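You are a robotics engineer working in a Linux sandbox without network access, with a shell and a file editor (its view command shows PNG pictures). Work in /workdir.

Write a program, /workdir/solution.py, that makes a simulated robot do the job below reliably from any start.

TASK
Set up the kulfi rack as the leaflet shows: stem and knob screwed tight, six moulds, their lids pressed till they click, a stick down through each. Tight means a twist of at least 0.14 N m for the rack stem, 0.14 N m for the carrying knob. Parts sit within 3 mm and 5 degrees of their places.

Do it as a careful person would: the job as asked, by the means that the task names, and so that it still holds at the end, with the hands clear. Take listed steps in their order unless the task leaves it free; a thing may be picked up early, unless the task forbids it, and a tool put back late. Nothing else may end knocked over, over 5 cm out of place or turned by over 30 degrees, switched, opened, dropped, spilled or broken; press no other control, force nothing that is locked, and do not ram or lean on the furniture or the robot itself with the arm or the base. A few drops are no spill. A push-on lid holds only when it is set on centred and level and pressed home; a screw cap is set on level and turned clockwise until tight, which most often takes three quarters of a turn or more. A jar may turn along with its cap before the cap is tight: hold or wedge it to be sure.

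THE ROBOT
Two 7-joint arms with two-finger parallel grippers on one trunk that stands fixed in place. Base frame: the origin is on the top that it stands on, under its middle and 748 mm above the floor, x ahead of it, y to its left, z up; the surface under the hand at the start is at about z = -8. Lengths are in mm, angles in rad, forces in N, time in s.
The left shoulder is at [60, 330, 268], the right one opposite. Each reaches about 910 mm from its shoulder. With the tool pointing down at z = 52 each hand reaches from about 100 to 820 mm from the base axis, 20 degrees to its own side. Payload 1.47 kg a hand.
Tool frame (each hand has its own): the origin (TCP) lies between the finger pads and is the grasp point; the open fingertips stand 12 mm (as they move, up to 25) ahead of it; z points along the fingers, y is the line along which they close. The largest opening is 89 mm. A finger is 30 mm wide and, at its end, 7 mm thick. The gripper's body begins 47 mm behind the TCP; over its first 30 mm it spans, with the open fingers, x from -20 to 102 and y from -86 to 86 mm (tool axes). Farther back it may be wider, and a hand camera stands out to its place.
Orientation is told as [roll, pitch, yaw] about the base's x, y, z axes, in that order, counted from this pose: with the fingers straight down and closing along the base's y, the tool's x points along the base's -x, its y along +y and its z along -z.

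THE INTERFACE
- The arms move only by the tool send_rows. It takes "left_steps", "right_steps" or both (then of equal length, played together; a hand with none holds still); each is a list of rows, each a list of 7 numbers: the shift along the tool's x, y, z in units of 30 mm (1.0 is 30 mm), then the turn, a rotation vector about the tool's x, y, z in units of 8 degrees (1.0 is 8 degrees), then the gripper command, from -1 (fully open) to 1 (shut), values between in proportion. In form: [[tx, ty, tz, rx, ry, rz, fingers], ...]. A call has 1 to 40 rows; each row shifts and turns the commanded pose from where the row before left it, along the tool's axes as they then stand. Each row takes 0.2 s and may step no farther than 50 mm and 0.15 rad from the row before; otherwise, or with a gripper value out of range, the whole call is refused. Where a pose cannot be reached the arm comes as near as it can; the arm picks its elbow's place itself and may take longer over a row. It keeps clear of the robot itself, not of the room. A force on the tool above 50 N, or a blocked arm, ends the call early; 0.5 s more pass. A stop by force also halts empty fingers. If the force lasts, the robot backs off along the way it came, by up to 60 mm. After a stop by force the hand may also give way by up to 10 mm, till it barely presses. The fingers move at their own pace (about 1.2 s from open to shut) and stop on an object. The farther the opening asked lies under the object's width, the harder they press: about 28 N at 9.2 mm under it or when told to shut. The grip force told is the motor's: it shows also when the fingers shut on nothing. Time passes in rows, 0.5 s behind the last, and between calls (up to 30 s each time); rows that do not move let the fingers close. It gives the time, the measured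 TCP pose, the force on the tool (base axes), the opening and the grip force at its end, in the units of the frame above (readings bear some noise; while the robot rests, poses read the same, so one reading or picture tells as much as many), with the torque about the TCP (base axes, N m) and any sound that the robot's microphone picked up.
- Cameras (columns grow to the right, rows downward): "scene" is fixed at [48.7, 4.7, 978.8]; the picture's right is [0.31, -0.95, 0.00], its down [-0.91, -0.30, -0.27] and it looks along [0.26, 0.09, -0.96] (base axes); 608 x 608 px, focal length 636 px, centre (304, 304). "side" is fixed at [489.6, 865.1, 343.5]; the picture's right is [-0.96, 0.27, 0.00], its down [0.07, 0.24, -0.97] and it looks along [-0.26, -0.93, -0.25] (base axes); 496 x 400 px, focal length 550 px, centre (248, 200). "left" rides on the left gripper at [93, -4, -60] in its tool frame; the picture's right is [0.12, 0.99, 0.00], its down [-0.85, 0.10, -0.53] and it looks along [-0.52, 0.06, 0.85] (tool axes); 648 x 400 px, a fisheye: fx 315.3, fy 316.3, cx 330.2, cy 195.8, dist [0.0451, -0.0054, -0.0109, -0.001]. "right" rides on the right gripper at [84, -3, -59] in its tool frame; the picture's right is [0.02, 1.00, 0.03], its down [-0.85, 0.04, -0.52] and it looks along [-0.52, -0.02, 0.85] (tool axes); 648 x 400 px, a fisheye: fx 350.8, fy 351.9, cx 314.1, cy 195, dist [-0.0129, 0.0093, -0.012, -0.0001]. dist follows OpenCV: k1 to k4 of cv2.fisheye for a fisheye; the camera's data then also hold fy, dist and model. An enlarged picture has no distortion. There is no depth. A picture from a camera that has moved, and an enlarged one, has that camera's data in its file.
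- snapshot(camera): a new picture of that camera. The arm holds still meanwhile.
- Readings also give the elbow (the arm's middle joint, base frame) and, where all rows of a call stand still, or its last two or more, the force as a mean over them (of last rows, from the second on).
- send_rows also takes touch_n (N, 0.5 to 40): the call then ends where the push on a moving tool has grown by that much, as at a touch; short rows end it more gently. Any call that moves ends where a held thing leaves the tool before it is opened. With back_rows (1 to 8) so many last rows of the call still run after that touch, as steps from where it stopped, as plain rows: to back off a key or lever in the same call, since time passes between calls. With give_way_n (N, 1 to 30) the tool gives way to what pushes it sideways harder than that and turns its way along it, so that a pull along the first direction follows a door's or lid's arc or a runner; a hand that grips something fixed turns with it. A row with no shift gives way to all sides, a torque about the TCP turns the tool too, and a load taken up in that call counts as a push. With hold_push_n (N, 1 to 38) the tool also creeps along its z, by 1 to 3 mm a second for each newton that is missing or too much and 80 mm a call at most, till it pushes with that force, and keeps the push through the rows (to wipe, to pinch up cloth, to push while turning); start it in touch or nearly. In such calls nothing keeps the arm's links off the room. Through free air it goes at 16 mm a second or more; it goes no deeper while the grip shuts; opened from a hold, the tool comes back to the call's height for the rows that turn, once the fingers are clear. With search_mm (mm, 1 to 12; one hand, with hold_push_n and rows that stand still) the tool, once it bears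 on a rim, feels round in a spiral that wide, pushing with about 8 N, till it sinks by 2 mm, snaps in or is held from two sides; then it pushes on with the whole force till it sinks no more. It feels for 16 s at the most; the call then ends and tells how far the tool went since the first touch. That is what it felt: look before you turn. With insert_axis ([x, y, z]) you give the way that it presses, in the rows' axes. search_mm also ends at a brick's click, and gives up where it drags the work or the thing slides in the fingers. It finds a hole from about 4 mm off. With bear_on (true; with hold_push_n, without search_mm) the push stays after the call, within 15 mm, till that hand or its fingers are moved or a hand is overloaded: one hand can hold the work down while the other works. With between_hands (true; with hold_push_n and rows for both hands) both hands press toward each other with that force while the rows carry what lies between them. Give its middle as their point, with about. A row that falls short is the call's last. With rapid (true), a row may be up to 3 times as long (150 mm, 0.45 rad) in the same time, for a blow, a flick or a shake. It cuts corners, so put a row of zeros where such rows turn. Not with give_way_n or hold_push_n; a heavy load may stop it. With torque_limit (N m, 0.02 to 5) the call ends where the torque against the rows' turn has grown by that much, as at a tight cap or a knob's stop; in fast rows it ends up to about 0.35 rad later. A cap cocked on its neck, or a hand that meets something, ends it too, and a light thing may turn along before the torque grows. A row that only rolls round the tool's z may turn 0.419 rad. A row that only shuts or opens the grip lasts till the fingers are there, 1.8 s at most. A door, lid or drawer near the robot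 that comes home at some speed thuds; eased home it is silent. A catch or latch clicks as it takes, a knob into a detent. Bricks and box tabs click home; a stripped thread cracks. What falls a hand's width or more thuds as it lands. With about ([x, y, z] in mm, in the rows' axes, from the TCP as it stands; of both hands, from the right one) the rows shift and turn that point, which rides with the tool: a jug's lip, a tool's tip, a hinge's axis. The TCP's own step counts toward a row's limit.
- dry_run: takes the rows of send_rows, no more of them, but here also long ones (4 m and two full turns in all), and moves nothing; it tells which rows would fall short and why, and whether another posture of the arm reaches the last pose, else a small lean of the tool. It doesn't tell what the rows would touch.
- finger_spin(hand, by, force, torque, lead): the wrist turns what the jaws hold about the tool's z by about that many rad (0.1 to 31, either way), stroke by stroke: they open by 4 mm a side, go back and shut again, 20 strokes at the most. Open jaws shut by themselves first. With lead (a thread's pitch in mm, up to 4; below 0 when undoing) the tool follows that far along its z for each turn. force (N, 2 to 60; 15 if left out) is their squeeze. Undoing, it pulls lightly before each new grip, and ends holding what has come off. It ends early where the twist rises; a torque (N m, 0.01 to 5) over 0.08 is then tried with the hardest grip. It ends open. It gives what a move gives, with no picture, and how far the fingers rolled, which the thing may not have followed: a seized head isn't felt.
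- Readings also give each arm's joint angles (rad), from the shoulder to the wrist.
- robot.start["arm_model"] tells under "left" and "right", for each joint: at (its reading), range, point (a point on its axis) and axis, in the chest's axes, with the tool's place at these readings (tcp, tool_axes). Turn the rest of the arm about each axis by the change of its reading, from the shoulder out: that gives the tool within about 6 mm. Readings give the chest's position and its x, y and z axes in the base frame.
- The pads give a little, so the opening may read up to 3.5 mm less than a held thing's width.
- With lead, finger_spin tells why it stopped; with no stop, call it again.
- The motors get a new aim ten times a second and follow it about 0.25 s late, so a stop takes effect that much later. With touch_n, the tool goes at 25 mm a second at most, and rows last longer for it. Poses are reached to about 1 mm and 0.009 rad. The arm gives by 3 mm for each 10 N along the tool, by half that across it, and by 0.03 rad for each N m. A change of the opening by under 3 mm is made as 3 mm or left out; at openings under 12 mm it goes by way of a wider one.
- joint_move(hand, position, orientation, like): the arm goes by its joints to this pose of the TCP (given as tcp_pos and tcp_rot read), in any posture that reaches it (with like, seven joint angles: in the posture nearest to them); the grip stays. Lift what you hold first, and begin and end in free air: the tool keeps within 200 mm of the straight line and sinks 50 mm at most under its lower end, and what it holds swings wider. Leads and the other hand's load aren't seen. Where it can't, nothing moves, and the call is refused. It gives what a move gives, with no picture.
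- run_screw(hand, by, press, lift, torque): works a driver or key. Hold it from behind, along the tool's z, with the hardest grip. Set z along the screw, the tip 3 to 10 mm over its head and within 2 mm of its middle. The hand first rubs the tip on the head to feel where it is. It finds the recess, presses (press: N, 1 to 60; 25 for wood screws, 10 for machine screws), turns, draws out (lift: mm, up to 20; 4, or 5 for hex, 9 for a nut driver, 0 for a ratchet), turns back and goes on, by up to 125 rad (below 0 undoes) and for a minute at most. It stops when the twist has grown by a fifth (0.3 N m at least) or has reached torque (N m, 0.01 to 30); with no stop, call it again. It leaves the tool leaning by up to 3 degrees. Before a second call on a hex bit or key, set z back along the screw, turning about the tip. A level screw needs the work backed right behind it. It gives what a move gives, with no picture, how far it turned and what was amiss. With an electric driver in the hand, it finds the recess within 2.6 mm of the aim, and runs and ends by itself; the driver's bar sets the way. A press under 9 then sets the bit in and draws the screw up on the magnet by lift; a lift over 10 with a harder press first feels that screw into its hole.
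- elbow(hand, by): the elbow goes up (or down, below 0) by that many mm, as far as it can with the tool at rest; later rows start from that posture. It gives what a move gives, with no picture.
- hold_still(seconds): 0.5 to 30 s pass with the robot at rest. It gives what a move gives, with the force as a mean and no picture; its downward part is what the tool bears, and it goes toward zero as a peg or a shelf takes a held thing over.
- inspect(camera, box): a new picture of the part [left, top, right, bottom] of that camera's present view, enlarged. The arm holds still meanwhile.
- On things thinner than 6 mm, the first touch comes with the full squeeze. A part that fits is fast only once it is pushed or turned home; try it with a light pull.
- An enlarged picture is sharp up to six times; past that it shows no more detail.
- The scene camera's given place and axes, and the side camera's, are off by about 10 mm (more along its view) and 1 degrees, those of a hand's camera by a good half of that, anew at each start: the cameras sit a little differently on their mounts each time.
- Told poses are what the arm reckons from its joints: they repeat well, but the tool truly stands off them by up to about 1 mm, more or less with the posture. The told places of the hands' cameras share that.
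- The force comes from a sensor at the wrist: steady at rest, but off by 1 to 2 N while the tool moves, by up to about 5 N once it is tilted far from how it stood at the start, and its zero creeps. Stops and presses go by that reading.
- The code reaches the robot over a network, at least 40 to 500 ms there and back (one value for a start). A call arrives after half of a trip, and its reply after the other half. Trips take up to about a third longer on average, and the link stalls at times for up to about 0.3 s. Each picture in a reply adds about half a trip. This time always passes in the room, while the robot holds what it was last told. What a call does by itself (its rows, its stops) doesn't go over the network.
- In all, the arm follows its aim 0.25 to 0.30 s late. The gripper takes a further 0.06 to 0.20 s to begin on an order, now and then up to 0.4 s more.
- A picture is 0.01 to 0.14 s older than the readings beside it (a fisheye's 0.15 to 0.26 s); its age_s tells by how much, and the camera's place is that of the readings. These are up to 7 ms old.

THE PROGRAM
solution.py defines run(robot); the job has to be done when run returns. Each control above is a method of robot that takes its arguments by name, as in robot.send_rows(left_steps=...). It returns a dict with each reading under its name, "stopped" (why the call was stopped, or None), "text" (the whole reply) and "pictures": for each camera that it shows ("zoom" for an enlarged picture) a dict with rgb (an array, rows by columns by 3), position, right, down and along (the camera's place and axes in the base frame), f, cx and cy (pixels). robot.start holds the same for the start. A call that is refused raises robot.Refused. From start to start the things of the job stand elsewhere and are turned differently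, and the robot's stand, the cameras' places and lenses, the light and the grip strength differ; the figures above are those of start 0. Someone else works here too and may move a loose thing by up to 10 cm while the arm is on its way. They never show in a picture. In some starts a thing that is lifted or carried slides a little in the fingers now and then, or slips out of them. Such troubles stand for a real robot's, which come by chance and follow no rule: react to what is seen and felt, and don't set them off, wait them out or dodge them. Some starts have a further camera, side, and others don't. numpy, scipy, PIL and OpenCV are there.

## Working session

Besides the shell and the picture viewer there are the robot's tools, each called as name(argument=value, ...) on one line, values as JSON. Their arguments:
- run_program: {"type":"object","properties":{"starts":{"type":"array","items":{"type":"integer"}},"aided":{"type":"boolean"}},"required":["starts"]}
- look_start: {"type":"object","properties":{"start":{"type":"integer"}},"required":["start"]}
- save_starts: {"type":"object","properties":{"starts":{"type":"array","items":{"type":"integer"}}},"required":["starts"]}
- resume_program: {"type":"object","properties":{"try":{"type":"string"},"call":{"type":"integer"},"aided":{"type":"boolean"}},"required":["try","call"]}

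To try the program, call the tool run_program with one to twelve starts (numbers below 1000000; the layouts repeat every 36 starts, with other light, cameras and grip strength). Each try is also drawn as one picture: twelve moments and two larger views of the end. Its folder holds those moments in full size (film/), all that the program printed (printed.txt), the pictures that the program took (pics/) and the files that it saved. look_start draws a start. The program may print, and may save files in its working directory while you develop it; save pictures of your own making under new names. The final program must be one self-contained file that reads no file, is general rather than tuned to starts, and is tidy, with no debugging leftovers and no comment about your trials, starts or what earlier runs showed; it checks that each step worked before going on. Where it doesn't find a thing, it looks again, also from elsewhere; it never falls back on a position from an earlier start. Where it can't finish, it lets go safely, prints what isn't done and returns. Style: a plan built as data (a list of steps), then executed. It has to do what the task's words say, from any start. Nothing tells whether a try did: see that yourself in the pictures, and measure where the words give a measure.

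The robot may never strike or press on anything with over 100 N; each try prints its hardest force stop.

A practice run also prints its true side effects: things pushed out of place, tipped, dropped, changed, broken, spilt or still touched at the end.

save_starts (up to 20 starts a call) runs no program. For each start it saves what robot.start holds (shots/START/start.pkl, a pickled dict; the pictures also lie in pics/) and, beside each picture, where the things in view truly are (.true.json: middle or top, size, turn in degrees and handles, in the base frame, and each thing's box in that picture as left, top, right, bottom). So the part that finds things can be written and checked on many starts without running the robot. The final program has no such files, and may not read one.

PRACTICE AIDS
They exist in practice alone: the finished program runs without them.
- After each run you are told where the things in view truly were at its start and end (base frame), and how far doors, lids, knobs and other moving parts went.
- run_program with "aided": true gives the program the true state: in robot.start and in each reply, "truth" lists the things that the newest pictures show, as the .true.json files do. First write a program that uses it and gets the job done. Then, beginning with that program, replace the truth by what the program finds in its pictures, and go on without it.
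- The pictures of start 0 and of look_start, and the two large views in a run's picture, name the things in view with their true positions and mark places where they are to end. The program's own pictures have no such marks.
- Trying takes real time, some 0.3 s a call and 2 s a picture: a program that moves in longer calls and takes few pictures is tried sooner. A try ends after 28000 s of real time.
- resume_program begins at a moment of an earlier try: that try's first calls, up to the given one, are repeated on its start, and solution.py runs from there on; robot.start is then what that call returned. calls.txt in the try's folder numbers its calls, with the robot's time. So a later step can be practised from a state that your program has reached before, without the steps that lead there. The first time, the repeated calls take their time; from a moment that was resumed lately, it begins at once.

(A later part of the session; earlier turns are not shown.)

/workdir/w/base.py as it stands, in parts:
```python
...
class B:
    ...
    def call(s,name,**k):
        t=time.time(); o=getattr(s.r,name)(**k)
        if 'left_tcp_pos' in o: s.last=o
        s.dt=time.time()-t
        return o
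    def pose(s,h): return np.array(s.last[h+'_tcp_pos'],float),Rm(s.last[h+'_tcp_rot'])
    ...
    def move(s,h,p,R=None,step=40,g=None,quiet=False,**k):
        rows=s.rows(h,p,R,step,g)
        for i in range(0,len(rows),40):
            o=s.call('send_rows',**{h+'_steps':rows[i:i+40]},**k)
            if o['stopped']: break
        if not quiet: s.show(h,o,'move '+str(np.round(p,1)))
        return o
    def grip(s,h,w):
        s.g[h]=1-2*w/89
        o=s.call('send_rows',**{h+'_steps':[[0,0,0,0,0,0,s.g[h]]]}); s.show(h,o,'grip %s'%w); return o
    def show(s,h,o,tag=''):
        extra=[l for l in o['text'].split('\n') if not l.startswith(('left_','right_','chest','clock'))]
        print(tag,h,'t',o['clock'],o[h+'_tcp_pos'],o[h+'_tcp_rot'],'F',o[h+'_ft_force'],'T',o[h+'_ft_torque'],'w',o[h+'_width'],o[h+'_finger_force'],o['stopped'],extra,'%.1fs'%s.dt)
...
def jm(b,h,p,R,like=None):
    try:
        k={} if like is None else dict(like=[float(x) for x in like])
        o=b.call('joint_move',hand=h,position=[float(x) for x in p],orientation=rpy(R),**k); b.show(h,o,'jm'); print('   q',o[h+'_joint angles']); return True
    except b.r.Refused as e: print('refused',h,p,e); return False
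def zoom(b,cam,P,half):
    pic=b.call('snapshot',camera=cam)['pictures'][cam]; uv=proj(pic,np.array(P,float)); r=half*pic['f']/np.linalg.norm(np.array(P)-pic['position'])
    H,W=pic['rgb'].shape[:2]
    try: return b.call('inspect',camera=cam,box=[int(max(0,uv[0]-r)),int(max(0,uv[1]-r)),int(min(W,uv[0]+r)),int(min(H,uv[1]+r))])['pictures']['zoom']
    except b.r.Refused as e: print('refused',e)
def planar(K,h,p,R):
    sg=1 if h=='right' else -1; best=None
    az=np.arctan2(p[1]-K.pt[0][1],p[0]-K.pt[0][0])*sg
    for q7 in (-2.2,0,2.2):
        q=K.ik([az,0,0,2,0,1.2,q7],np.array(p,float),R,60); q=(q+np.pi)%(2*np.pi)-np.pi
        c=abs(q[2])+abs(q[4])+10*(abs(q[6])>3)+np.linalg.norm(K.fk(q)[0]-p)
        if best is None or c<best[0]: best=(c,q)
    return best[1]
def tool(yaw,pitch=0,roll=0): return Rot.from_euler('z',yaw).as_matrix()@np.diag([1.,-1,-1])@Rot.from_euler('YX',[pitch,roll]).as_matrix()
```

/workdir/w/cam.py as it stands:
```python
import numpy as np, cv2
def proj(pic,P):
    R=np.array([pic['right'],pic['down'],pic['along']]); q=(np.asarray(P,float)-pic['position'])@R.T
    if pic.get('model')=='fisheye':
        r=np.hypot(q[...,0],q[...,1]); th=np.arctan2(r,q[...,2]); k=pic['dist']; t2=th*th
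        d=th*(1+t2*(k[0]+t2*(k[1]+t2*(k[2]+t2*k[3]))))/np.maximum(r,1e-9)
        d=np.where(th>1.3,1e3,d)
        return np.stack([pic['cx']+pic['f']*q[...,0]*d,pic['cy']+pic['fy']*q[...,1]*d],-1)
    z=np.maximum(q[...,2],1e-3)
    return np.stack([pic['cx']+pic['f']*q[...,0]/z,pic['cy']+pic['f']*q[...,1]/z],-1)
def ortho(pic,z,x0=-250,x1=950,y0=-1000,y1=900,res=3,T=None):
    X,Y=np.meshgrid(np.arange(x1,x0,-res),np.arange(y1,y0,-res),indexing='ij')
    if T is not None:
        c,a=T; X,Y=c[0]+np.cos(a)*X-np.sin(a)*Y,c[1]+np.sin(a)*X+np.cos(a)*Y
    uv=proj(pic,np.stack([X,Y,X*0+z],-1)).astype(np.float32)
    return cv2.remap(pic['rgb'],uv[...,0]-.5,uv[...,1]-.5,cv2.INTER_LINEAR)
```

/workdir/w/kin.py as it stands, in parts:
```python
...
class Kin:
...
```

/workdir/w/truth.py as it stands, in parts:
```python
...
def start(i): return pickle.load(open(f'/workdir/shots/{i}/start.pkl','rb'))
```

```bash
cd /workdir; cat src/c_shapes.py src/d_arm.py
```

```text
# ---------------------------------------------------------------- the kit
# Sizes are in mm for a kit of scale 1; the scale is measured on the rack.

class Solid:
    """A box, or a cylinder about its z, given by its middle and half sizes."""

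    def __init__(self, pose, half, cylinder=False):
        self.middle, self.into = pose[:3, 3], inverse(pose)
        self.half, self.cylinder = np.array(half, float), cylinder

    def distance(self, points):
        local = np.abs(carry(self.into, points))
        if self.cylinder:
            gap = np.stack([norm(local[..., :2]), local[..., 2]], -1) - self.half[1:]
        else:
            gap = local - self.half
        return norm(np.maximum(gap, 0)) + np.minimum(gap.max(-1), 0)


def post(pose, radius, low, high):
    return Solid(pose @ shift(EZ * (low + high) / 2), (radius, radius, (high - low) / 2), cylinder=True)


def box(pose, low, high):
    return Solid(pose @ shift(np.add(low, high) / 2), np.subtract(high, low) / 2)


def circle(radius, z):
    angles = np.linspace(0, 2 * np.pi, int(np.clip(2.5 * radius, 24, 120)), endpoint=False)
    return radius * heading(angles) + z * EZ, heading(angles + np.pi / 2)


def line(begin, end, spacing=3.0):
    count = max(2, int(norm(np.subtract(end, begin)) / spacing))
    return np.linspace(begin, end, 2 * count + 1)[1::2], np.tile(unit(np.subtract(end, begin)), (count, 1))


def joined(curves):
    return tuple(np.concatenate(column) for column in zip(*curves))


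SIGHT_STEPS = np.array([1, 2, 4, 7, 11, 16, 22, 30, 40, 52, 66, 82, 100, 125, 155])[:, None, None]


@dataclass(frozen=True)
class Shape:
    """A round part, told by (radius, height) pairs above its foot."""
    profile: tuple      # its outside, from foot to top
    marks: tuple        # circles within its end faces
    bulk: tuple         # (radius, low, high) of cylinders that contain it
    grip_height: float
    grip_width: float
    grip_depth: float   # how far the fingertips reach past the gripped place

    @property
    def height(self):
        return self.profile[-1][1]

    @property
    def radius(self):
        return max(radius for radius, _ in self.profile)

    def hides(self, points, eye):
        probes = points + SIGHT_STEPS * unit(eye - points)
        radii, heights = np.array(self.profile).T
        return (norm(probes[..., :2]) < np.interp(probes[..., 2], heights, radii, 0, 0) - 0.05).any(0)

    def outline(self, eye):
        curves = [circle(*corner) for corner in self.profile]
        for (r0, z0), (r1, z1) in zip(self.profile, self.profile[1:]):
            if z1 - z0 < 5:
                continue
            graze = (r0 + (r1 - r0) * (eye[2] - z0) / (z1 - z0)) / max(norm(eye[:2]), 1e-6)
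            for side in (-1, 1) if abs(graze) < 1 else ():
                out = heading(np.arctan2(eye[1], eye[0]) + side * np.arccos(graze))
                curves.append(line(r0 * out + z0 * EZ, r1 * out + z1 * EZ))
        points, tangents = joined(curves)
        seen = ~self.hides(points, eye)
        facing = [circle(r, z) for r, z in self.marks if (eye[2] > z + 10 if z > self.height / 2 else eye[2] < -10)]
        return joined([(points[seen], tangents[seen])] + facing)

    def solids(self, pose, scale):
        return [post(pose, *(scale * np.array(piece))) for piece in self.bulk]

    def hull(self):
        return np.concatenate([circle(*corner)[0][::3] for corner in self.profile])


SHAPES = {
    "stem": Shape(((9, 0), (9, 85), (13.1, 85.1), (13.1, 100), (3, 100.1), (3, 111), (2, 112)), (),
                  ((9, 0, 85), (13, 85, 100), (3, 100, 112)), 92.5, 26, 12),
    "knob": Shape(((12, 0), (12, 16), (18, 16.1), (18, 28), (13, 33)), (),
                  ((12, 0, 16), (18, 16, 33)), 22, 36, 10),
    "mould": Shape(((16.5, 0), (22.5, 70), (22.5, 80)), ((20.1, 80),),
                   ((19.5, 0, 36), (22.5, 36, 80)), 75, 45, 12),
    "lid": Shape(((17, 0), (19.4, 6.9), (23.5, 7), (23.5, 16), (22.5, 17)), ((5, 17), (2.9, 14), (2.9, 0)),
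                 ((19.4, 0, 7), (23.5, 7, 17)), 12, 47, 4.5),
    "stick": Shape(((1.3, 0), (2.3, 3), (2.3, 127), (1.3, 130)), (),
                   ((2.5, 0, 130),), 119, 4.6, 11),
}
SEATS = [turn(EZ * k * np.pi / 3) @ shift((64, 0, 0)) for k in range(6)]
PLATE_RADIUS, PLATE_TOP = 90, 5
RING_OUTER, RING_INNER, RING_TOP = 24, 21.3, 43
HUB = Shape(((11, 5), (11, 50), (3, 50.1), (3, 63), (2, 64)), (), ((11, 0, 50), (3, 50, 64)), 45, 22, 0)
FOOT_HEIGHT = {"stem": 50, "knob": 150, "mould": 5, "lid": 78, "stick": 8}
MAT_THICKNESS = 8


@dataclass(eq=False)
class Part:
    """A loose part; its pose is that of its foot, with z along its axis."""
    kind: str
    pose: np.ndarray

    @property
    def shape(self):
        return SHAPES[self.kind]

    @property
    def tilt(self):
        return angle_between(self.pose[:3, 2], EZ)


@dataclass
class Rack:
    """The rack and the (kind, seat) pairs that are fitted to it; stem and knob have no seat."""
    pose: np.ndarray
    scale: float
    fitted: list = field(default_factory=list)

    @staticmethod
    def place(kind, seat):
        return (np.eye(4) if seat is None else SEATS[seat]) @ shift(EZ * FOOT_HEIGHT[kind])

    def goal(self, kind, seat):
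        """Where a part's foot belongs, in the base frame."""
        place = self.place(kind, seat)
        return self.pose @ frame(place[:3, :3], place[:3, 3] * self.scale)

    def outline(self, eye):
        members = [(HUB, np.eye(4))] + [(SHAPES[kind], self.place(kind, seat))
                                        for kind, seat in self.fitted if kind != "stick"]
        pieces = [(np.eye(4), circle(PLATE_RADIUS, PLATE_TOP))]
        pieces += [(seat, circle(radius, RING_TOP)) for seat in SEATS for radius in (RING_OUTER, RING_INNER)]
        pieces += [(place, shape.outline(carry(inverse(place), eye))) for shape, place in members]
        points, tangents, owners = joined([(carry(place, p), t @ place[:3, :3].T, np.full(len(p), id(place)))
                                           for place, (p, t) in pieces])
        seen = np.ones(len(points), bool)
        for shape, place in members:
            others, into = seen & (owners != id(place)), inverse(place)
            seen[others] = ~shape.hides(carry(into, points[others]), carry(into, eye))
        return points[seen], tangents[seen]

    def solids(self):
        solids = [post(self.pose, PLATE_RADIUS * self.scale, 0, RING_TOP * self.scale)]
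        solids += HUB.solids(self.pose, self.scale)
        for kind, seat in self.fitted:
            solids += SHAPES[kind].solids(self.goal(kind, seat), self.scale)
        return solids


# ---------------------------------------------------------------- arms

FULL_OPENING = 89.0
# Balls that cover an arm with its joints at zero: link, then x, y (inward), z from the shoulder, and radius.
ARM_BALLS = np.array([
    (1, 0, 0, -95, 52), (1, 0, 65, -50, 48), (1, 0, 75, 0, 52), (2, 0, 0, 0, 52), (2, 0, 0, 70, 52),
    (2, 0, 0, 140, 54), (3, 0, 0, 190, 52), (3, 25, -60, 240, 52), (3, 52, -80, 293, 56), (4, 52, 0, 293, 52),
    (4, -25, 0, 380, 52), (4, -25, 0, 450, 50), (5, -25, 0, 495, 46), (5, -25, -55, 535, 36),
    (5, -25, -80, 580, 36), (5, -25, -70, 635, 50), (6, -25, 0, 635, 48), (6, -101, 0, 630, 46),
    (6, -101, 0, 690, 42), (6, -101, 0, 740, 40)], float)


def fingertip(opening):
    """How far the fingertips stand ahead of the TCP; the fingers swing on parallel links."""
    return np.sqrt(55.0 ** 2 - (opening / 2 - 9) ** 2) - 30


def hand_balls(opening, camera):
    """Balls (x, y, z, radius) in the tool frame that cover the gripper and its camera."""
    half, tip = opening / 2, fingertip(opening)
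    finger = [(x, half + 3.5, tip - back, 4) for x in (-12, -6, 0, 6, 12) for back in (3.5, 10, 17, 24, 32)]
    finger += [(0, half + 7, tip - 14, 5), (0, half + 8, tip - 24, 6)]
    finger += [(x, half + out, tip - back, radius) for x in (-6, 6)
               for out, back, radius in ((8, 38, 10), (15, 50, 11), (27, 61, 11))]
    finger += [(0, 0.6 * half + 44, tip - 76, 14), (0, 0.3 * half + 38, -76, 16), (0, 28, -72, 28),
               (0, 24, -100, 32), (0, 16, -130, 36)]
    finger += [(-48, y, z, 11) for y in (0, 14, 24) for z in (-88, -99, -110)]
    body = [(0, 0, -70, 28), (0, 0, -100, 34), (0, 0, -135, 38), (*(camera + (7, 0, -12)), 21)]
    body += [(*(share * (camera + (0, 0, -25)) + (1 - share) * np.array([35, 0, -120])), 10)
             for share in (0.2, 0.45, 0.7)]
    return np.vstack([finger, np.array(finger) * (1, -1, 1, 1), body])


class Arm:
    """Kinematics of one arm; all methods take many postures at once."""

    def __init__(self, start, hand):
        model = start["arm_model"][hand]
        chest = frame(np.array(start["chest axes"]).T, start["chest position"])
        self.side = 1 if hand == "right" else -1
        self.told_at = np.array(model["at"])
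        self.low, self.high = np.array(model["range"]).T
        self.points = carry(chest, model["point"])
        self.axes = unit(np.array(model["axis"]) @ chest[:3, :3].T)
        self.shoulder = self.points[0]
        self.told_tool = chest @ frame(np.array(model["tool_axes"]).T, model["tcp"])
        self.twists = np.zeros((7, 4, 4))
        for twist, axis, point in zip(self.twists, self.axes, self.points):
            twist[:3, :3], twist[:3, 3] = np.cross(np.eye(3), axis), np.cross(point, axis)
        self.ball_links, self.ball_radii = ARM_BALLS[:, 0].astype(int), ARM_BALLS[:, 4]
        upright = np.c_[self.shoulder + ARM_BALLS[:, 1:4] * (1, self.side, 1), np.ones(len(ARM_BALLS))]
        self.ball_places = inverse(self.links(np.zeros(7))[self.ball_links - 1]) @ upright[..., None]

    def links(self, q):
        angle = (q - self.told_at)[..., None, None]
        links = np.eye(4) + np.sin(angle) * self.twists + (1 - np.cos(angle)) * (self.twists @ self.twists)
        for k in range(1, 7):
            links[..., k, :, :] = links[..., k - 1, :, :] @ links[..., k, :, :]
        return links

    def tool(self, q):
        return self.links(q)[..., 6, :, :] @ self.told_tool

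    def balls(self, q):
        return (self.links(q)[..., self.ball_links - 1, :, :] @ self.ball_places)[..., :3, 0]

    def leeway(self, q):
        """The least angle that is left to any joint."""
        return np.minimum(q - self.low, self.high - q).min(-1)

    def solve(self, goals, q, rounds):
        """Least-motion inverse kinematics from postures q; gives the postures and which of them arrived."""
        q = np.array(q, float)
        for _ in range(rounds):
            links = self.links(q)
            tool = links[:, 6] @ self.told_tool
            error = np.c_[(goals[:, :3, 3] - tool[:, :3, 3]) / 400,
                          0.5 * np.cross(tool[:, :3, :3], goals[:, :3, :3], axis=1).sum(2)]
            axes = (links[..., :3, :3] @ self.axes[..., None])[..., 0]
            points = (links[..., :3, :3] @ self.points[..., None])[..., 0] + links[..., :3, 3]
            slopes = np.concatenate([np.cross(axes, tool[:, None, :3, 3] - points) / 400, axes], 2)
            damping = (1e-5 + 0.05 * norm(error) ** 2)[:, None, None] * np.eye(6)
            step = (slopes @ np.linalg.solve(slopes.transpose(0, 2, 1) @ slopes + damping, error[..., None]))[..., 0]
            q += step / np.maximum(1, np.abs(step).max(1, keepdims=True) / 0.5)
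        offset = inverse(goals) @ self.tool(q)
        return q, (norm(offset[:, :3, 3]) < 1) & (np.trace(offset, axis1=1, axis2=2) > 3.999)

    def postures(self, goals, styles):
        """For each goal pose and each (elbow swing, forearm roll) style, a posture and whether it arrives."""
        goals = np.repeat(goals, len(styles), 0)
        swing, roll = np.tile(styles, (len(goals) // len(styles), 1)).T
        wrist = goals[:, :3, 3] - 250 * goals[:, :3, 2] - self.shoulder
        q = np.zeros((len(goals), 7))
        q[:, 0] = self.side * np.arctan2(wrist[:, 1], wrist[:, 0]) - swing
        q[:, 1] = np.interp(norm(wrist[:, :2]), (100, 400, 700), (-0.9, -0.3, 0.9))
        q[:, 2], q[:, 4], q[:, 5] = swing, roll, 1.1 * np.cos(roll)
        q[:, 3] = np.interp(norm(wrist), (150, 700), (2.8, 1.0))
        spin = inverse(self.tool(q)) @ goals
        q[:, 6] = self.side * np.arctan2(spin[:, 1, 0] - spin[:, 0, 1], spin[:, 0, 0] + spin[:, 1, 1])
        q, arrived = self.solve(goals, q, 14)
        return np.where(np.arange(7) == 3, q, wrap(q)), arrived


def between(begin, end, shares):
    """Poses along the straight way from one pose to another."""
    poses = np.tile(begin, (len(shares), 1, 1))
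    poses[:, :3, :3] @= Rotation.from_rotvec(np.outer(shares, rotvec(inverse(begin) @ end))).as_matrix()
    poses[:, :3, 3] += np.outer(shares, end[:3, 3] - begin[:3, 3])
    return poses


def gap_to_solids(centres, radii, solids, enough=60.0):
    """The least gap between each set of balls and the solids, up to enough."""
    gaps = np.full(centres.shape[:-2], enough)
    middles = centres.mean(-2)
    spans = (norm(centres - middles[..., None, :]) + radii).max(-1)
    for solid in solids:
        near = solid.distance(middles) - spans < gaps
        if near.any():
            gaps[near] = np.minimum(gaps[near], (solid.distance(centres[near]) - radii).min(-1))
    return gaps


def gap_to_balls(centres, radii, others, other_radii):
    squares = ((centres ** 2).sum(-1)[..., None] + (others ** 2).sum(-1)[..., None, :]
               - 2 * centres @ np.swapaxes(others, -1, -2))
    return (np.sqrt(np.maximum(squares, 0)) - radii[:, None] - other_radii).min((-1, -2))


def placed(poses, balls):
    """The centres of tool-frame balls at each of the poses."""
    return np.swapaxes(poses[..., :3, :3] @ balls[:, :3].T + poses[..., :3, 3:], -1, -2)
```

```bash
cd /workdir; cat w/base.py w/dev.py w/room.py w/truth.py w/mont.py; cat shots/0/pics/000_scene.true.json | head -c 5000
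```

```text
import numpy as np, time, pickle, os, json
from scipy.spatial.transform import Rotation as Rot
R0=np.diag([-1.,1,-1])
def Rm(rpy): return Rot.from_euler('xyz',rpy).as_matrix()@R0
def down(yaw): return Rm([0,0,yaw])
class B:
    def __init__(s,robot):
        s.dt=0; s.r=robot; s.last=robot.start; s.g={h:1-2*min(89,robot.start[h+'_width'])/89 if robot.start[h+'_finger_force']<3 else 1. for h in('left','right')}
    def call(s,name,**k):
        t=time.time(); o=getattr(s.r,name)(**k)
        if 'left_tcp_pos' in o: s.last=o
        s.dt=time.time()-t
        return o
    def pose(s,h): return np.array(s.last[h+'_tcp_pos'],float),Rm(s.last[h+'_tcp_rot'])
    def rows(s,h,p,R,step=40,g=None):
        p0,Ra=s.pose(h)
        if R is None: R=Ra
        if g is not None: s.g[h]=g
        p=np.array(p,float); rv=Rot.from_matrix(Ra.T@R).as_rotvec()
        n=int(max(1,np.ceil(np.linalg.norm(p-p0)/step),np.ceil(np.linalg.norm(rv)/0.14)))
        out=[];Rc=Ra
        for i in range(n):
            out.append([*(Rc.T@(p-p0)/n/30),*(rv/n/np.radians(8)),s.g[h]]); Rc=Rc@Rot.from_rotvec(rv/n).as_matrix()
        return [[float(x) for x in r] for r in out]
    def move(s,h,p,R=None,step=40,g=None,quiet=False,**k):
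        rows=s.rows(h,p,R,step,g)
        for i in range(0,len(rows),40):
            o=s.call('send_rows',**{h+'_steps':rows[i:i+40]},**k)
            if o['stopped']: break
        if not quiet: s.show(h,o,'move '+str(np.round(p,1)))
        return o
    def grip(s,h,w):
        s.g[h]=1-2*w/89
        o=s.call('send_rows',**{h+'_steps':[[0,0,0,0,0,0,s.g[h]]]}); s.show(h,o,'grip %s'%w); return o
    def show(s,h,o,tag=''):
        extra=[l for l in o['text'].split('\n') if not l.startswith(('left_','right_','chest','clock'))]
        print(tag,h,'t',o['clock'],o[h+'_tcp_pos'],o[h+'_tcp_rot'],'F',o[h+'_ft_force'],'T',o[h+'_ft_torque'],'w',o[h+'_width'],o[h+'_finger_force'],o['stopped'],extra,'%.1fs'%s.dt)
def rpy(R): return [float(x) for x in Rot.from_matrix(R@R0).as_euler('xyz')]
def aim(b,h,campos,target,up):
    """tool pose whose camera stands at campos and looks at target"""
    pic=b.r.start['pictures'][h]; p0=np.array(b.r.start[h+'_tcp_pos']);Rt=Rm(b.r.start[h+'_tcp_rot'])
    C=Rt.T@np.array([pic['right'],pic['down'],pic['along']]).T; c=Rt.T@(pic['position']-p0)
    z=np.array(target,float)-campos; z/=np.linalg.norm(z); x=np.cross(z,up); x/=np.linalg.norm(x)
    R=np.array([x,np.cross(z,x),z]).T@C.T; R=Rot.from_matrix(R).as_matrix()
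    return campos-R@c,R
def jm(b,h,p,R,like=None):
    try:
        k={} if like is None else dict(like=[float(x) for x in like])
        o=b.call('joint_move',hand=h,position=[float(x) for x in p],orientation=rpy(R),**k); b.show(h,o,'jm'); print('   q',o[h+'_joint angles']); return True
    except b.r.Refused as e: print('refused',h,p,e); return False
def zoom(b,cam,P,half):
    pic=b.call('snapshot',camera=cam)['pictures'][cam]; uv=proj(pic,np.array(P,float)); r=half*pic['f']/np.linalg.norm(np.array(P)-pic['position'])
    H,W=pic['rgb'].shape[:2]
    try: return b.call('inspect',camera=cam,box=[int(max(0,uv[0]-r)),int(max(0,uv[1]-r)),int(min(W,uv[0]+r)),int(min(H,uv[1]+r))])['pictures']['zoom']
    except b.r.Refused as e: print('refused',e)
def planar(K,h,p,R):
    sg=1 if h=='right' else -1; best=None
    az=np.arctan2(p[1]-K.pt[0][1],p[0]-K.pt[0][0])*sg
    for q7 in (-2.2,0,2.2):
        q=K.ik([az,0,0,2,0,1.2,q7],np.array(p,float),R,60); q=(q+np.pi)%(2*np.pi)-np.pi
        c=abs(q[2])+abs(q[4])+10*(abs(q[6])>3)+np.linalg.norm(K.fk(q)[0]-p)
        if best is None or c<best[0]: best=(c,q)
    return best[1]
def tool(yaw,pitch=0,roll=0): return Rot.from_euler('z',yaw).as_matrix()@np.diag([1.,-1,-1])@Rot.from_euler('YX',[pitch,roll]).as_matrix()
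import glob,pickle,sys
from mont import mont
from truth import truth,start
exec(compile(''.join(open(f).read() for f in sorted(glob.glob('/workdir/src/*.py'))),'/workdir/w/_all.py','exec'))
open('/workdir/w/_all.py','w').write(''.join(open(f).read() for f in sorted(glob.glob('/workdir/src/*.py'))))
np.set_printoptions(suppress=True,precision=2,linewidth=170)
def canvas(v,g=1): return (255*(v.rgb[...,::-1]/255)**g).astype(np.uint8).copy()
def dots(im,px,c=(0,0,255),r=0):
    for p in np.clip(np.atleast_2d(px),-99,9999): cv2.circle(im,(int(round(p[0])),int(round(p[1]))),r,c,-1 if r<3 else 1)
    return im
from dev import *
from cam import ortho
# leaflet and mast geometry from several starts
def matframe(i):
    s=start(i); z=[t for t in truth(i) if t['name']=='carrying knob'][0]['foot_top_z'][0]
    o=ortho(s['pictures']['scene'],z,res=2).astype(float)
    m=cv2.morphologyEx(((o[...,1]>1.2*o[...,0])&(o[...,1]>1.1*o[...,2])&(o[...,1]>25)).astype(np.uint8),cv2.MORPH_OPEN,np.ones((5,5)))
    r,c=np.nonzero(m); (cx,cy),(w,h),a=cv2.minAreaRect(np.stack([950-2*r,900-2*c],1).astype(np.float32))
    if w>h: w,h,a=h,w,a-90
    return shift([cx,cy,z])@turn(EZ*np.radians((a+90)%180-90)),w,h
if __name__=='__main__':
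  ims=[]
  for i,c in ((30,'scene'),(30,'side'),(22,'scene'),(22,'side'),(32,'scene'),(5,'side'),(15,'scene'),(15,'side')):
    M,w,h=matframe(i); v=View(start(i)['pictures'][c]); im=canvas(v)
    def poly(P,col): cv2.polylines(im,[v.project(P).astype(int)],True,col,1)
    poly(carry(M,[(205,-200,-8),(205,200,-8),(335,200,242),(335,-200,242)]),(0,0,255))
    for z in (100,120): poly(np.array([(62,-25,z),(62,25,z),(-90,25,z),(-90,-25,z)]),(255,0,0))
    for z in (-8,50): poly(circle(55,z)[0],(255,0,0))
    for y in (330,-330):
        poly(np.array([(-20,y-80,0),(140,y-80,0),(140,y+80,0),(-20,y+80,0)]),(255,0,0)); poly(circle(65,10)[0]+(60,y,0),(255,0,0)); poly(circle(48,130)[0]+(60,y,0),(255,0,0))
    ims.append(im)
  mont(ims,'v.png',4,420)
import json,pickle
def truth(i):
    T={}
    for c in ['scene','left','right','side']:
        try:
            for t in json.load(open(f'/workdir/shots/{i}/pics/000_{c}.true.json'))['things']:
                T[(t['name'],tuple(t['centre']))]=t
        except FileNotFoundError: pass
    return list(T.values())
def start(i): return pickle.load(open(f'/workdir/shots/{i}/start.pkl','rb'))
import sys,cv2,numpy as np
def mont(files,out,cols=3,h=600,label=True):
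    ims=[]
    for f in files:
        im=cv2.imread(f) if isinstance(f,str) else f
        s=min(h/im.shape[0],h*1.62/im.shape[1]) if im.shape[1]>1.1*im.shape[0] else h/im.shape[0]
        im=cv2.resize(im,None,fx=s,fy=s,interpolation=cv2.INTER_AREA if s<1 else cv2.INTER_CUBIC)
        if label and isinstance(f,str): cv2.putText(im,f.split('/')[-1][:-4],(5,18),0,0.55,(0,255,255),2)
        ims.append(im)
    W=max(i.shape[1] for i in ims);H=max(i.shape[0] for i in ims)
    ims=[cv2.copyMakeBorder(i,0,H-i.shape[0],0,W-i.shape[1],0) for i in ims]
    while len(ims)%cols: ims.append(np.zeros_like(ims[0]))
    cv2.imwrite(out,np.vstack([np.hstack(ims[i:i+cols]) for i in range(0,len(ims),cols)]))
if __name__=='__main__':
    mont(sys.argv[3:],'/workdir/w/v.png',int(sys.argv[1]),int(sys.argv[2]))
{"time_s": 0.0, "things": [{"name": "mould rack", "centre": [256.0, 92.0, 30.0], "size": [174.0, 174.0, 62.0], "yaw": -109.0, "tilt": 0, "foot_top_z": [-1.0, 61.0], "box": [233, 271, 345, 386]}, {"name": "kulfi mould", "centre": [273.0, 395.0, 38.0], "size": [44.0, 44.0, 77.0], "yaw": 24.0, "tilt": 0, "foot_top_z": [-1.0, 77.0], "box": [83, 232, 122, 272]}, {"name": "bamboo stick", "centre": [440.0, 28.0, 66.0], "size": [5.0, 5.0, 126.0], "yaw": 77.0, "tilt": 2, "foot_top_z": [3.0, 129.0], "box": [364, 203, 372, 233]}, {"name": "kulfi mould", "centre": [265.0, 333.0, 38.0], "size": [44.0, 44.0, 77.0], "yaw": -154.0, "tilt": 0, "foot_top_z": [-1.0, 77.0], "box": [120, 250, 157, 289]}, {"name": "bamboo stick", "centre": [449.0, 71.0, 66.0], "size": [5.0, 5.0, 126.0], "yaw": 82.0, "tilt": 2, "foot_top_z": [3.0, 129.0], "box": [340, 188, 345, 220]}, {"name": "kulfi mould", "centre": [244.0, 213.0, 38.0], "size": [44.0, 44.0, 77.0], "yaw": -78.0, "tilt": 0, "foot_top_z": [-1.0, 77.0], "box":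 [191, 287, 223, 324]}, {"name": "bamboo stick", "centre": [459.0, 115.0, 66.0], "size": [5.0, 5.0, 126.0], "yaw": 77.0, "tilt": 2, "foot_top_z": [3.0, 129.0], "box": [315, 174, 318, 207]}, {"name": "kulfi mould", "centre": [219.0, 406.0, 38.0], "size": [44.0, 44.0, 77.0], "yaw": 56.0, "tilt": 0, "foot_top_z": [-1.0, 77.0], "box": [62, 263, 103, 301]}, {"name": "bamboo stick", "centre": [469.0, 158.0, 66.0], "size": [5.0, 5.0, 126.0], "yaw": 77.0, "tilt": 2, "foot_top_z": [3.0, 129.0], "box": [289, 159, 295, 193]}, {"name": "kulfi mould", "centre": [400.0, 150.0, 38.0], "size": [44.0, 44.0, 77.0], "yaw": -122.0, "tilt": 0, "foot_top_z": [-1.0, 77.0], "box": [268, 205, 297, 246]}, {"name": "bamboo stick", "centre": [478.0, 197.0, 66.0], "size": [5.0, 5.0, 126.0], "yaw": 93.0, "tilt": 2, "foot_top_z": [3.0, 129.0], "box": [268, 147, 272, 180]}, {"name": "kulfi mould", "centre": [331.0, 284.0, 38.0], "size": [44.0, 44.0, 77.0], "yaw": 139.0, "tilt": 0, "foot_top_z": [-1.0, 77.0], "box": [168, 220, 201, 260]}, {"name": "bamboo stick", "centre": [489.0, 245.0, 66.0], "size": [5.0, 5.0, 126.0], "yaw": 57.0, "tilt": 2, "foot_top_z": [3.0, 129.0], "box": [236, 131, 248, 168]}, {"name": "rack stem", "centre": [429.0, -53.0, 57.0], "size": [25.0, 25.0, 108.0], "yaw": -110.0, "tilt": 0, "foot_top_z": [3.0, 111.0], "box": [406, 227, 429, 259]}, {"name": "carrying knob", "centre": [315.0, -137.0, 15.0], "size": [35.0, 35.0, 32.0], "yaw": -131.0, "tilt": 0, "foot_top_z": [-1.0, 31.0], "box": [433, 325, 458, 349]}, {"name": "mould lid", "centre": [74.0, 94.0, 0.0], "size": [45.0, 45.0, 16.0], "yaw": 167.0, "tilt": 0, "foot_top_z": [-8.0, 8.0], "box": [233, 428, 264, 460]}]}
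```

View /workdir/start0/pics/000_scene.png

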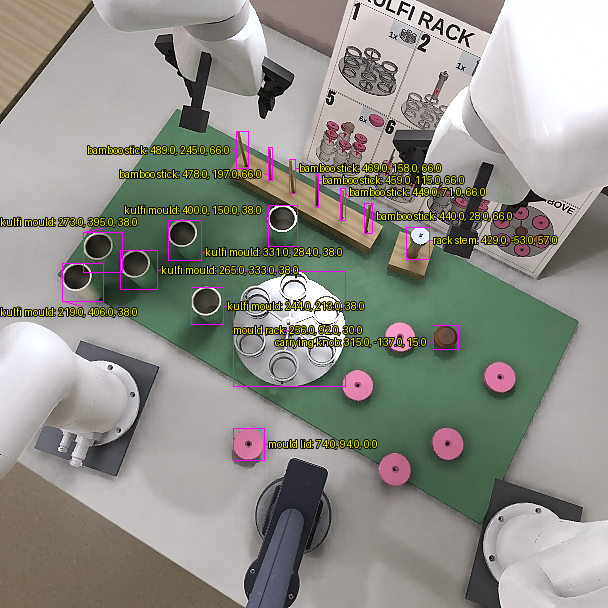

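View /workdir/start0/pics/000_side.png

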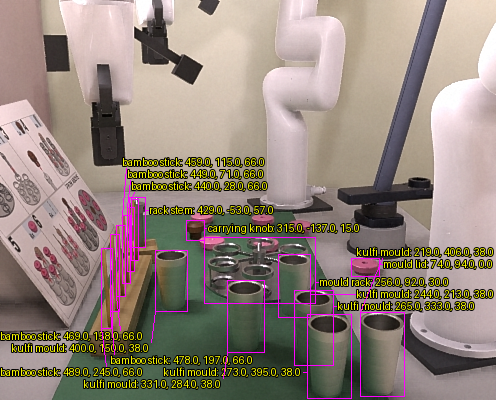

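```bash
cd /workdir; cat solution.py | tail -80; ls runs runs/007_start30 pics; python -c "
import pickle
s=pickle.load(open('shots/0/start.pkl','rb'))
print(s.keys()); print(s['text'][:3000]); print({k:v for k,v in s['pictures']['left'].items() if k!='rgb'})"
```

```text
        s.ax/=np.linalg.norm(s.ax,axis=1)[:,None]
        s.tcp=np.array(m['tcp'])@C+c; s.R=(np.array(m['tool_axes'])@C).T
    def fk(s,q):
        R=np.eye(3);t=np.zeros(3);P=[];A=[]
        for i in range(7):
            p=R@s.pt[i]+t;a=R@s.ax[i];P.append(p);A.append(a)
            Q=rotv(a,q[i]-s.at[i]);R=Q@R;t=Q@(t-p)+p
        return R@s.tcp+t,R@s.R,np.array(P),np.array(A)
    def jac(s,q):
        p,R,P,A=s.fk(q); return p,R,np.vstack([np.cross(A,p-P).T/1000,A.T])
    def ik(s,q,p,R,n=30):
        q=np.array(q,float)
        for _ in range(n):
            a,B,J=s.jac(q); e=np.r_[(p-a)/1000,Rot.from_matrix(R@B.T).as_rotvec()]
            if np.abs(e).max()<1e-5: break
            d=J.T@np.linalg.solve(J@J.T+1e-5*np.eye(6),e); q+=d*min(1,0.3/np.abs(d).max())
        return q
import numpy as np, cv2
def proj(pic,P):
    R=np.array([pic['right'],pic['down'],pic['along']]); q=(np.asarray(P,float)-pic['position'])@R.T
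    if pic.get('model')=='fisheye':
        r=np.hypot(q[...,0],q[...,1]); th=np.arctan2(r,q[...,2]); k=pic['dist']; t2=th*th
        d=th*(1+t2*(k[0]+t2*(k[1]+t2*(k[2]+t2*k[3]))))/np.maximum(r,1e-9)
        d=np.where(th>1.3,1e3,d)
        return np.stack([pic['cx']+pic['f']*q[...,0]*d,pic['cy']+pic['fy']*q[...,1]*d],-1)
    z=np.maximum(q[...,2],1e-3)
    return np.stack([pic['cx']+pic['f']*q[...,0]/z,pic['cy']+pic['f']*q[...,1]/z],-1)
def ortho(pic,z,x0=-250,x1=950,y0=-1000,y1=900,res=3,T=None):
    X,Y=np.meshgrid(np.arange(x1,x0,-res),np.arange(y1,y0,-res),indexing='ij')
    if T is not None:
        c,a=T; X,Y=c[0]+np.cos(a)*X-np.sin(a)*Y,c[1]+np.sin(a)*X+np.cos(a)*Y
    uv=proj(pic,np.stack([X,Y,X*0+z],-1)).astype(np.float32)
    return cv2.remap(pic['rgb'],uv[...,0]-.5,uv[...,1]-.5,cv2.INTER_LINEAR)
def run(robot):
    b=B(robot); log=[]
    K={h:Kin(robot.start,h) for h in('left','right')}
    def keep(tag,pic): log.append((tag,pic,{k:v for k,v in b.last.items() if k.startswith(('left','right'))}))
    def snap(tag,c): keep(tag,b.call('snapshot',camera=c)['pictures'][c])
    def go(h,p,R): return jm(b,h,p,R,planar(K[h],h,p,R))
    def look(tag,h,P,half,yaw,pitch,dist,roll=0):
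        R=tool(yaw,pitch,roll); p=np.array(P)-R@(np.array([88,0,-60])+dist*np.array([-.52,0,.85]))
        if go(h,p,R):
            for i in range(2): o=b.call('hold_still',seconds=0.5); print('      ',np.round(b.pose(h)[0]-p,1),o[h+'_tcp_rot'])
            pic=b.call('snapshot',camera=h)['pictures'][h]; keep(tag+'_wide',pic); keep(tag,zoom(b,h,P,half))
    b.move('left',[400,100,380],down(0))
    b.move('right',[380,-400,330],down(0))
    go('right',[330,-100,280],tool(np.pi/2))
    if jm(b,'left',*aim(b,'left',np.array([330,200,280.]),[330,-100,310],[0,0,1]),like=[-0.229, 0.045, 0.113, 2.808, 1.644, 2.033, -2.806]):
        go('right',[330,-100,280],tool(-np.pi/2))
        for w in (89,60,45,20,0):
            b.grip('right',w); keep('grip',zoom(b,'left',[330,-100,330],105))
        b.grip('right',89)
    go('left',[400,400,330],tool(-1.5))
    rack=[306,-52,35]
    for yaw,pitch,roll in ((-2,0,0),(-1,-0.5,0),(0,0,0),(1,-0.5,0),(2,0,0),(3,-.3,0),(2,-.3,0.4),(2,-.3,-0.4),(0.7,-0.9,0)):
        look('rack','right',rack,105,yaw,pitch,260,roll)
    for yaw,pitch in ((2.8,0),(-1.8,-.3)):
        b.move('right',b.pose('right')[0]*[1,1,0]+[0,0,260],quiet=True)
        look('stem','right',[484,-186,70],70,yaw,pitch,230)
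    for yaw,pitch in ((-1.8,0),(2.9,0.1)):
        b.move('right',b.pose('right')[0]*[1,1,0]+[0,0,260],quiet=True)
        look('knob','right',[494,-267,15],40,yaw,pitch,260)
    for yaw,pitch in ((2.5,0),(-1.2,0)):
        look('lid','right',[195,-176,10],45,yaw,pitch,220)
    p=b.pose('right')[0]+[0,0,60]; R=b.pose('right')[1]
    for d in ([0,0,0],[0,0,0],[0,0,0],[1,0,0],[1,0,0],[0,0,0],[0,0.5,0],[0,1,0],[0,0,0],[0,0,0.5],[0,0,-30],[0,0,-30],[0,0,-50]):
        b.move('right',p+d,R,quiet=True); print(d,np.round(b.pose('right')[0]-p,1),np.round(Rot.from_matrix(R.T@b.pose('right')[1]).as_rotvec(),4))
    b.move('right',b.pose('right')[0]*[1,1,0]+[0,0,260],quiet=True)
    go('right',[350,-330,280],tool(0))
    for yaw,pitch,roll in ((2,0,0),(0.5,-0.5,0),(-1,0,0),(-2.5,-0.5,0),(-3.5,0,0),(-0.9,-0.9,0)):
        look('rack','left',rack,105,yaw,pitch,260,roll)
    b.move('left',b.pose('left')[0]*[1,1,0]+[0,0,280],quiet=True)
    for yaw,pitch in ((-2.9,0),(-1.8,0),(1.5,0)):
        look('stick','left',[532,27,100],80,yaw,pitch,200)
    for yaw,pitch in ((1.5,0),(-1.5,0)):
        look('mould','left',[372,264,50],60,yaw,pitch,200)
    for yaw,pitch in ((-1.5,0),(0,-.3),(1.5,0)):
        look('lying','left',[222,254,10],70,yaw,pitch,240)
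    pickle.dump(log,open('log.pkl','wb'))
    print('\n'*2000)
pics:

runs:
003_start0
004_start12
005_start12
006_start30
007_start30

runs/007_start30:
calls.txt
film
film.png
log.pkl
pics
printed.txt
solution.py
dict_keys(['stopped', 'text', 'clock', 'left_tcp_pos', 'left_tcp_rot', 'left_ft_force', 'left_ft_torque', 'left_width', 'left_finger_force', 'left_joint angles', 'left_elbow', 'right_tcp_pos', 'right_tcp_rot', 'right_ft_force', 'right_ft_torque', 'right_width', 'right_finger_force', 'right_joint angles', 'right_elbow', 'chest position', 'chest axes', 'pictures', 'arm_model'])
clock: 0.0
left_tcp_pos: [476.9, 240.6, 245.8]
left_tcp_rot: [0.002, -0.002, 0.0]
left_ft_force: [0.0, 0.0, 0.0]
left_ft_torque: [0.0, 0.0, 0.0]
left_width: 89.0
left_finger_force: 0.0
left_joint angles: [1.782, -0.805, -1.223, 2.1, -0.754, 1.431, -2.32]
left_elbow: [150.1, 513.9, 483.9]
right_tcp_pos: [384.9, -66.8, 341.0]
right_tcp_rot: [0.002, 0.0, 0.005]
right_ft_force: [0.0, 0.0, 0.0]
right_ft_torque: [0.0, 0.0, 0.0]
right_width: 89.0
right_finger_force: 0.1
right_joint angles: [0.67, -0.206, 0.007, 1.936, 0.003, 1.41, -2.468]
right_elbow: [53.1, -335.1, 566.1]
chest position: [0.0, 0.0, 267.9]
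chest axes: [[1.0, 0.0005, 0.0], [-0.0005, 1.0, 0.0], [0.0, 0.0, 1.0]]
{'position': array([385. , 236.7, 305.3]), 'right': array([-0.1184,  0.9929,  0.0049]), 'down': array([0.8444, 0.0981, 0.5267]), 'along': array([ 0.5226,  0.0665, -0.85  ]), 'f': 315.3, 'cx': 330.2, 'cy': 195.8, 'fy': 316.3, 'dist': array([ 0.0451, -0.0054, -0.0109, -0.001 ]), 'model': 'fisheye', 'age_s': 0.182}
```

```bash
cd /workdir; cat > w/mk.sh <<'EOF'
#!/bin/bash
# build an experiment: base helpers + file
cat /workdir/w/base.py /workdir/w/kin.py /workdir/w/cam.py "$1" > /workdir/solution.py
EOF
chmod +x w/mk.sh
cat > w/e1.py <<'EOF'
def run(robot):
    b=B(robot)
    K={h:Kin(robot.start,h) for h in('left','right')}
    T=robot.start['truth']; print(type(T), T if not isinstance(T,list) else T[0])
    if isinstance(T,dict): T=T['things']
    def th(n): return [t for t in T if t['name']==n]
    def go(h,p,R): return jm(b,h,p,R,planar(K[h],h,p,R))
    rack=th('mould rack')[0]; stem=th('rack stem')[0]; knob=th('carrying knob')[0]
    s=rack['size'][0]/180; z0=rack['foot_top_z'][0]
    h='left'
    # gripper front view
    b.move(h,[400,400,250],tool(-np.pi/2-0.25))
    for w in (89,55,25,0):
        b.grip(h,w); zoom(b,'side',[400,400,300],110)
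    R=tool(np.pi-0.2)
    b.grip(h,45)
    sx,sy=stem['centre'][:2]; gz=stem['foot_top_z'][0]+s*92.5+12
    b.move(h,[sx,sy,250],R)
    b.move(h,[sx,sy,gz+30],R)
    b.move(h,[sx,sy,gz],R,touch_n=8)
    b.grip(h,0)
    b.call('snapshot',camera=h)
    b.move(h,[sx,sy,gz+100],R,step=20)
    rx,ry=rack['centre'][:2]
    off=gz-stem['foot_top_z'][0]
    R=tool(1.5)
    b.move(h,[rx,ry,gz+100],tool(-1.5))
    b.move(h,[rx,ry,gz+100],tool(0))
    b.move(h,[rx,ry,z0+64*s+off+5],R)
    print(b.last[h+'_joint angles'])
    b.call('snapshot',camera=h); zoom(b,'side',[rx,ry,70],50)
    b.move(h,[rx,ry,z0+50*s+off-2],R,touch_n=4,step=3)
    print('foot above hub top', b.pose(h)[0][2]-off-z0-50*s)
    zoom(b,'side',[rx,ry,70],50)
    for i in range(12):
        o=b.call('send_rows',left_steps=[[0,0,0,0,0,1.5,1]]*2,hold_push_n=8,torque_limit=0.25); b.show(h,o,'turn')
        print('   q7',o['left_joint angles'][6],'foot above hub top', round(b.pose(h)[0][2]-off-z0-50*s,2))
        if o['stopped']: break
    zoom(b,'side',[rx,ry,70],50)
EOF
w/mk.sh w/e1.py
```

```text
(no output)
```

run_program(starts=[0], aided=true)

```text
start 0: the program ran to its end; ended at 23 s after 34 calls; force stops 0; side effects: none; picture: runs/008_start0/film.png
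truly, at the start (base frame, mm): mould rack middle [256.0, 92.0, 30.0], turned -109.0 degrees; kulfi mould middle [273.0, 395.0, 38.0], turned 24.0 degrees; bamboo stick middle [440.0, 28.0, 66.0], turned 77.0 degrees; kulfi mould middle [265.0, 333.0, 38.0], turned -154.0 degrees; bamboo stick middle [449.0, 71.0, 66.0], turned 82.0 degrees; kulfi mould middle [244.0, 213.0, 38.0], turned -78.0 degrees; bamboo stick middle [459.0, 115.0, 66.0], turned 77.0 degrees; kulfi mould middle [219.0, 406.0, 38.0], turned 56.0 degrees; bamboo stick middle [469.0, 158.0, 66.0], turned 77.0 degrees; kulfi mould middle [400.0, 150.0, 38.0], turned -122.0 degrees; bamboo stick middle [478.0, 197.0, 66.0], turned 93.0 degrees; kulfi mould middle [331.0, 284.0, 38.0], turned 139.0 degrees; bamboo stick middle [489.0, 245.0, 66.0], turned 57.0 degrees; rack stem middle [429.0, -53.0, 57.0], turned -110.0 degrees; carrying knob middle [315.0, -137.0, 15.0], turned -131.0 degrees; mould lid middle [74.0, 94.0, 0.0], turned 167.0 degrees
truly, at the end (base frame, mm): mould rack middle [256.0, 92.0, 30.0], turned -109.0 degrees; kulfi mould middle [273.0, 395.0, 38.0], turned 24.0 degrees; bamboo stick middle [440.0, 28.0, 66.0], turned 77.0 degrees; kulfi mould middle [265.0, 333.0, 38.0], turned -154.0 degrees; bamboo stick middle [449.0, 71.0, 66.0], turned 82.0 degrees; kulfi mould middle [244.0, 213.0, 38.0], turned -78.0 degrees; bamboo stick middle [459.0, 115.0, 66.0], turned 77.0 degrees; kulfi mould middle [219.0, 406.0, 38.0], turned 56.0 degrees; bamboo stick middle [469.0, 158.0, 66.0], turned 77.0 degrees; kulfi mould middle [400.0, 150.0, 38.0], turned -122.0 degrees; bamboo stick middle [478.0, 197.0, 66.0], turned 93.0 degrees; kulfi mould middle [331.0, 284.0, 38.0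], turned 139.0 degrees; bamboo stick middle [489.0, 245.0, 66.0], turned 57.0 degrees; rack stem middle [429.0, -53.0, 57.0], turned -110.0 degrees; carrying knob middle [315.0, -137.0, 15.0], turned -131.0 degrees; mould lid middle [74.0, 94.0, 0.0], turned 167.0 degrees
s allow a turn about the tool's z of: [1.047, -0.524]"] 0.7s
move [256.   92.  204.4] left t 17.1 [424.4, 14.3, 251.4] [-0.012, 0.019, 0.052] F [6.4, 2.6, -0.6] T [-0.32, 0.77, 0.06] w 0.0 21.7 None ['left hand out of reach, approached as far as the arm can: row 1 (row 1: the arm would meet the other arm; short by 12.0 mm and 0.105 rad)', "left joints allow a turn about the tool's z of: [0.175, -0.524]"] 0.7s
move [256.   92.  204.4] left t 17.8 [423.9, 14.5, 251.6] [-0.016, 0.023, 0.065] F [6.0, 2.0, -1.1] T [-0.23, 0.72, 0.07] w 0.0 21.8 None ['left hand out of reach, approached as far as the arm can: row 1 (row 1: the arm would meet the other arm; short by 8.0 mm and 0.122 rad)', "left joints allow a turn about the tool's z of: [0.0, -0.524]"] 0.7s
move [256.   92.  167.3] left t 18.6 [423.9, 14.5, 251.6] [-0.016, 0.023, 0.065] F [6.2, 2.1, -1.0] T [-0.24, 0.74, 0.07] w 0.0 21.7 None ['left hand out of reach, approached as far as the arm can: row 1 (row 1: the arm would meet the other arm; short by 16.0 mm and 0.14 rad)', "left joints allow a turn about the tool's z of: [0.0, -0.524]"] 1.0s
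[2.442, -0.34, -1.588, 1.925, -0.333, 1.23, -2.11]
move [256.   92.  146.8] left t 20.9 [423.9, 14.5, 251.6] [-0.016, 0.023, 0.065] F [6.1, 2.1, -1.1] T [-0.25, 0.73, 0.07] w 0.0 21.4 None ['left hand out of reach, approached as far as the arm can: row 3 (row 3: the arm would meet the other arm; short by 3.0 mm and 0.017 rad)', "left joints allow a turn about the tool's z of: [0.0, -0.524]"] 1.3s
foot above hub top 102.85
turn left t 22.0 [424.1, 14.4, 250.9] [-0.01, 0.021, 0.023] F [7.2, 1.4, -0.1] T [-0.2, 0.88, 0.1] w 0.0 21.4 None ["left hand out of reach, approached as far as the arm can: row 1 (row 1: the arm would meet the robot's body; short by 0.0 mm and 0.175 rad)", "left joints allow a turn about the tool's z of: [0.349, -5.411]"] 1.0s
   q7 -2.142 foot above hub top 102.15
turn left t 23.2 [422.4, 12.8, 251.1] [-0.01, 0.035, -0.127] F [-0.3, -0.5, -0.2] T [0.06, -0.03, 0.01] w 0.0 21.9 stopped in row 2 (left hand): the torque grew by the amount asked; the commanded pose is now the measured one ["left hand out of reach, approached as far as the arm can: row 2 (row 2: the arm would meet the robot's body; short by 0.0 mm and 0.192 rad)", "left joints allow a turn about the tool's z of: [1.222, -5.585]", 'stopped in row 2 (left hand): the torque grew by the amount asked; the commanded pose is now the measured one'] 1.1s
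   q7 -2.354 foot above hub top 102.35
```

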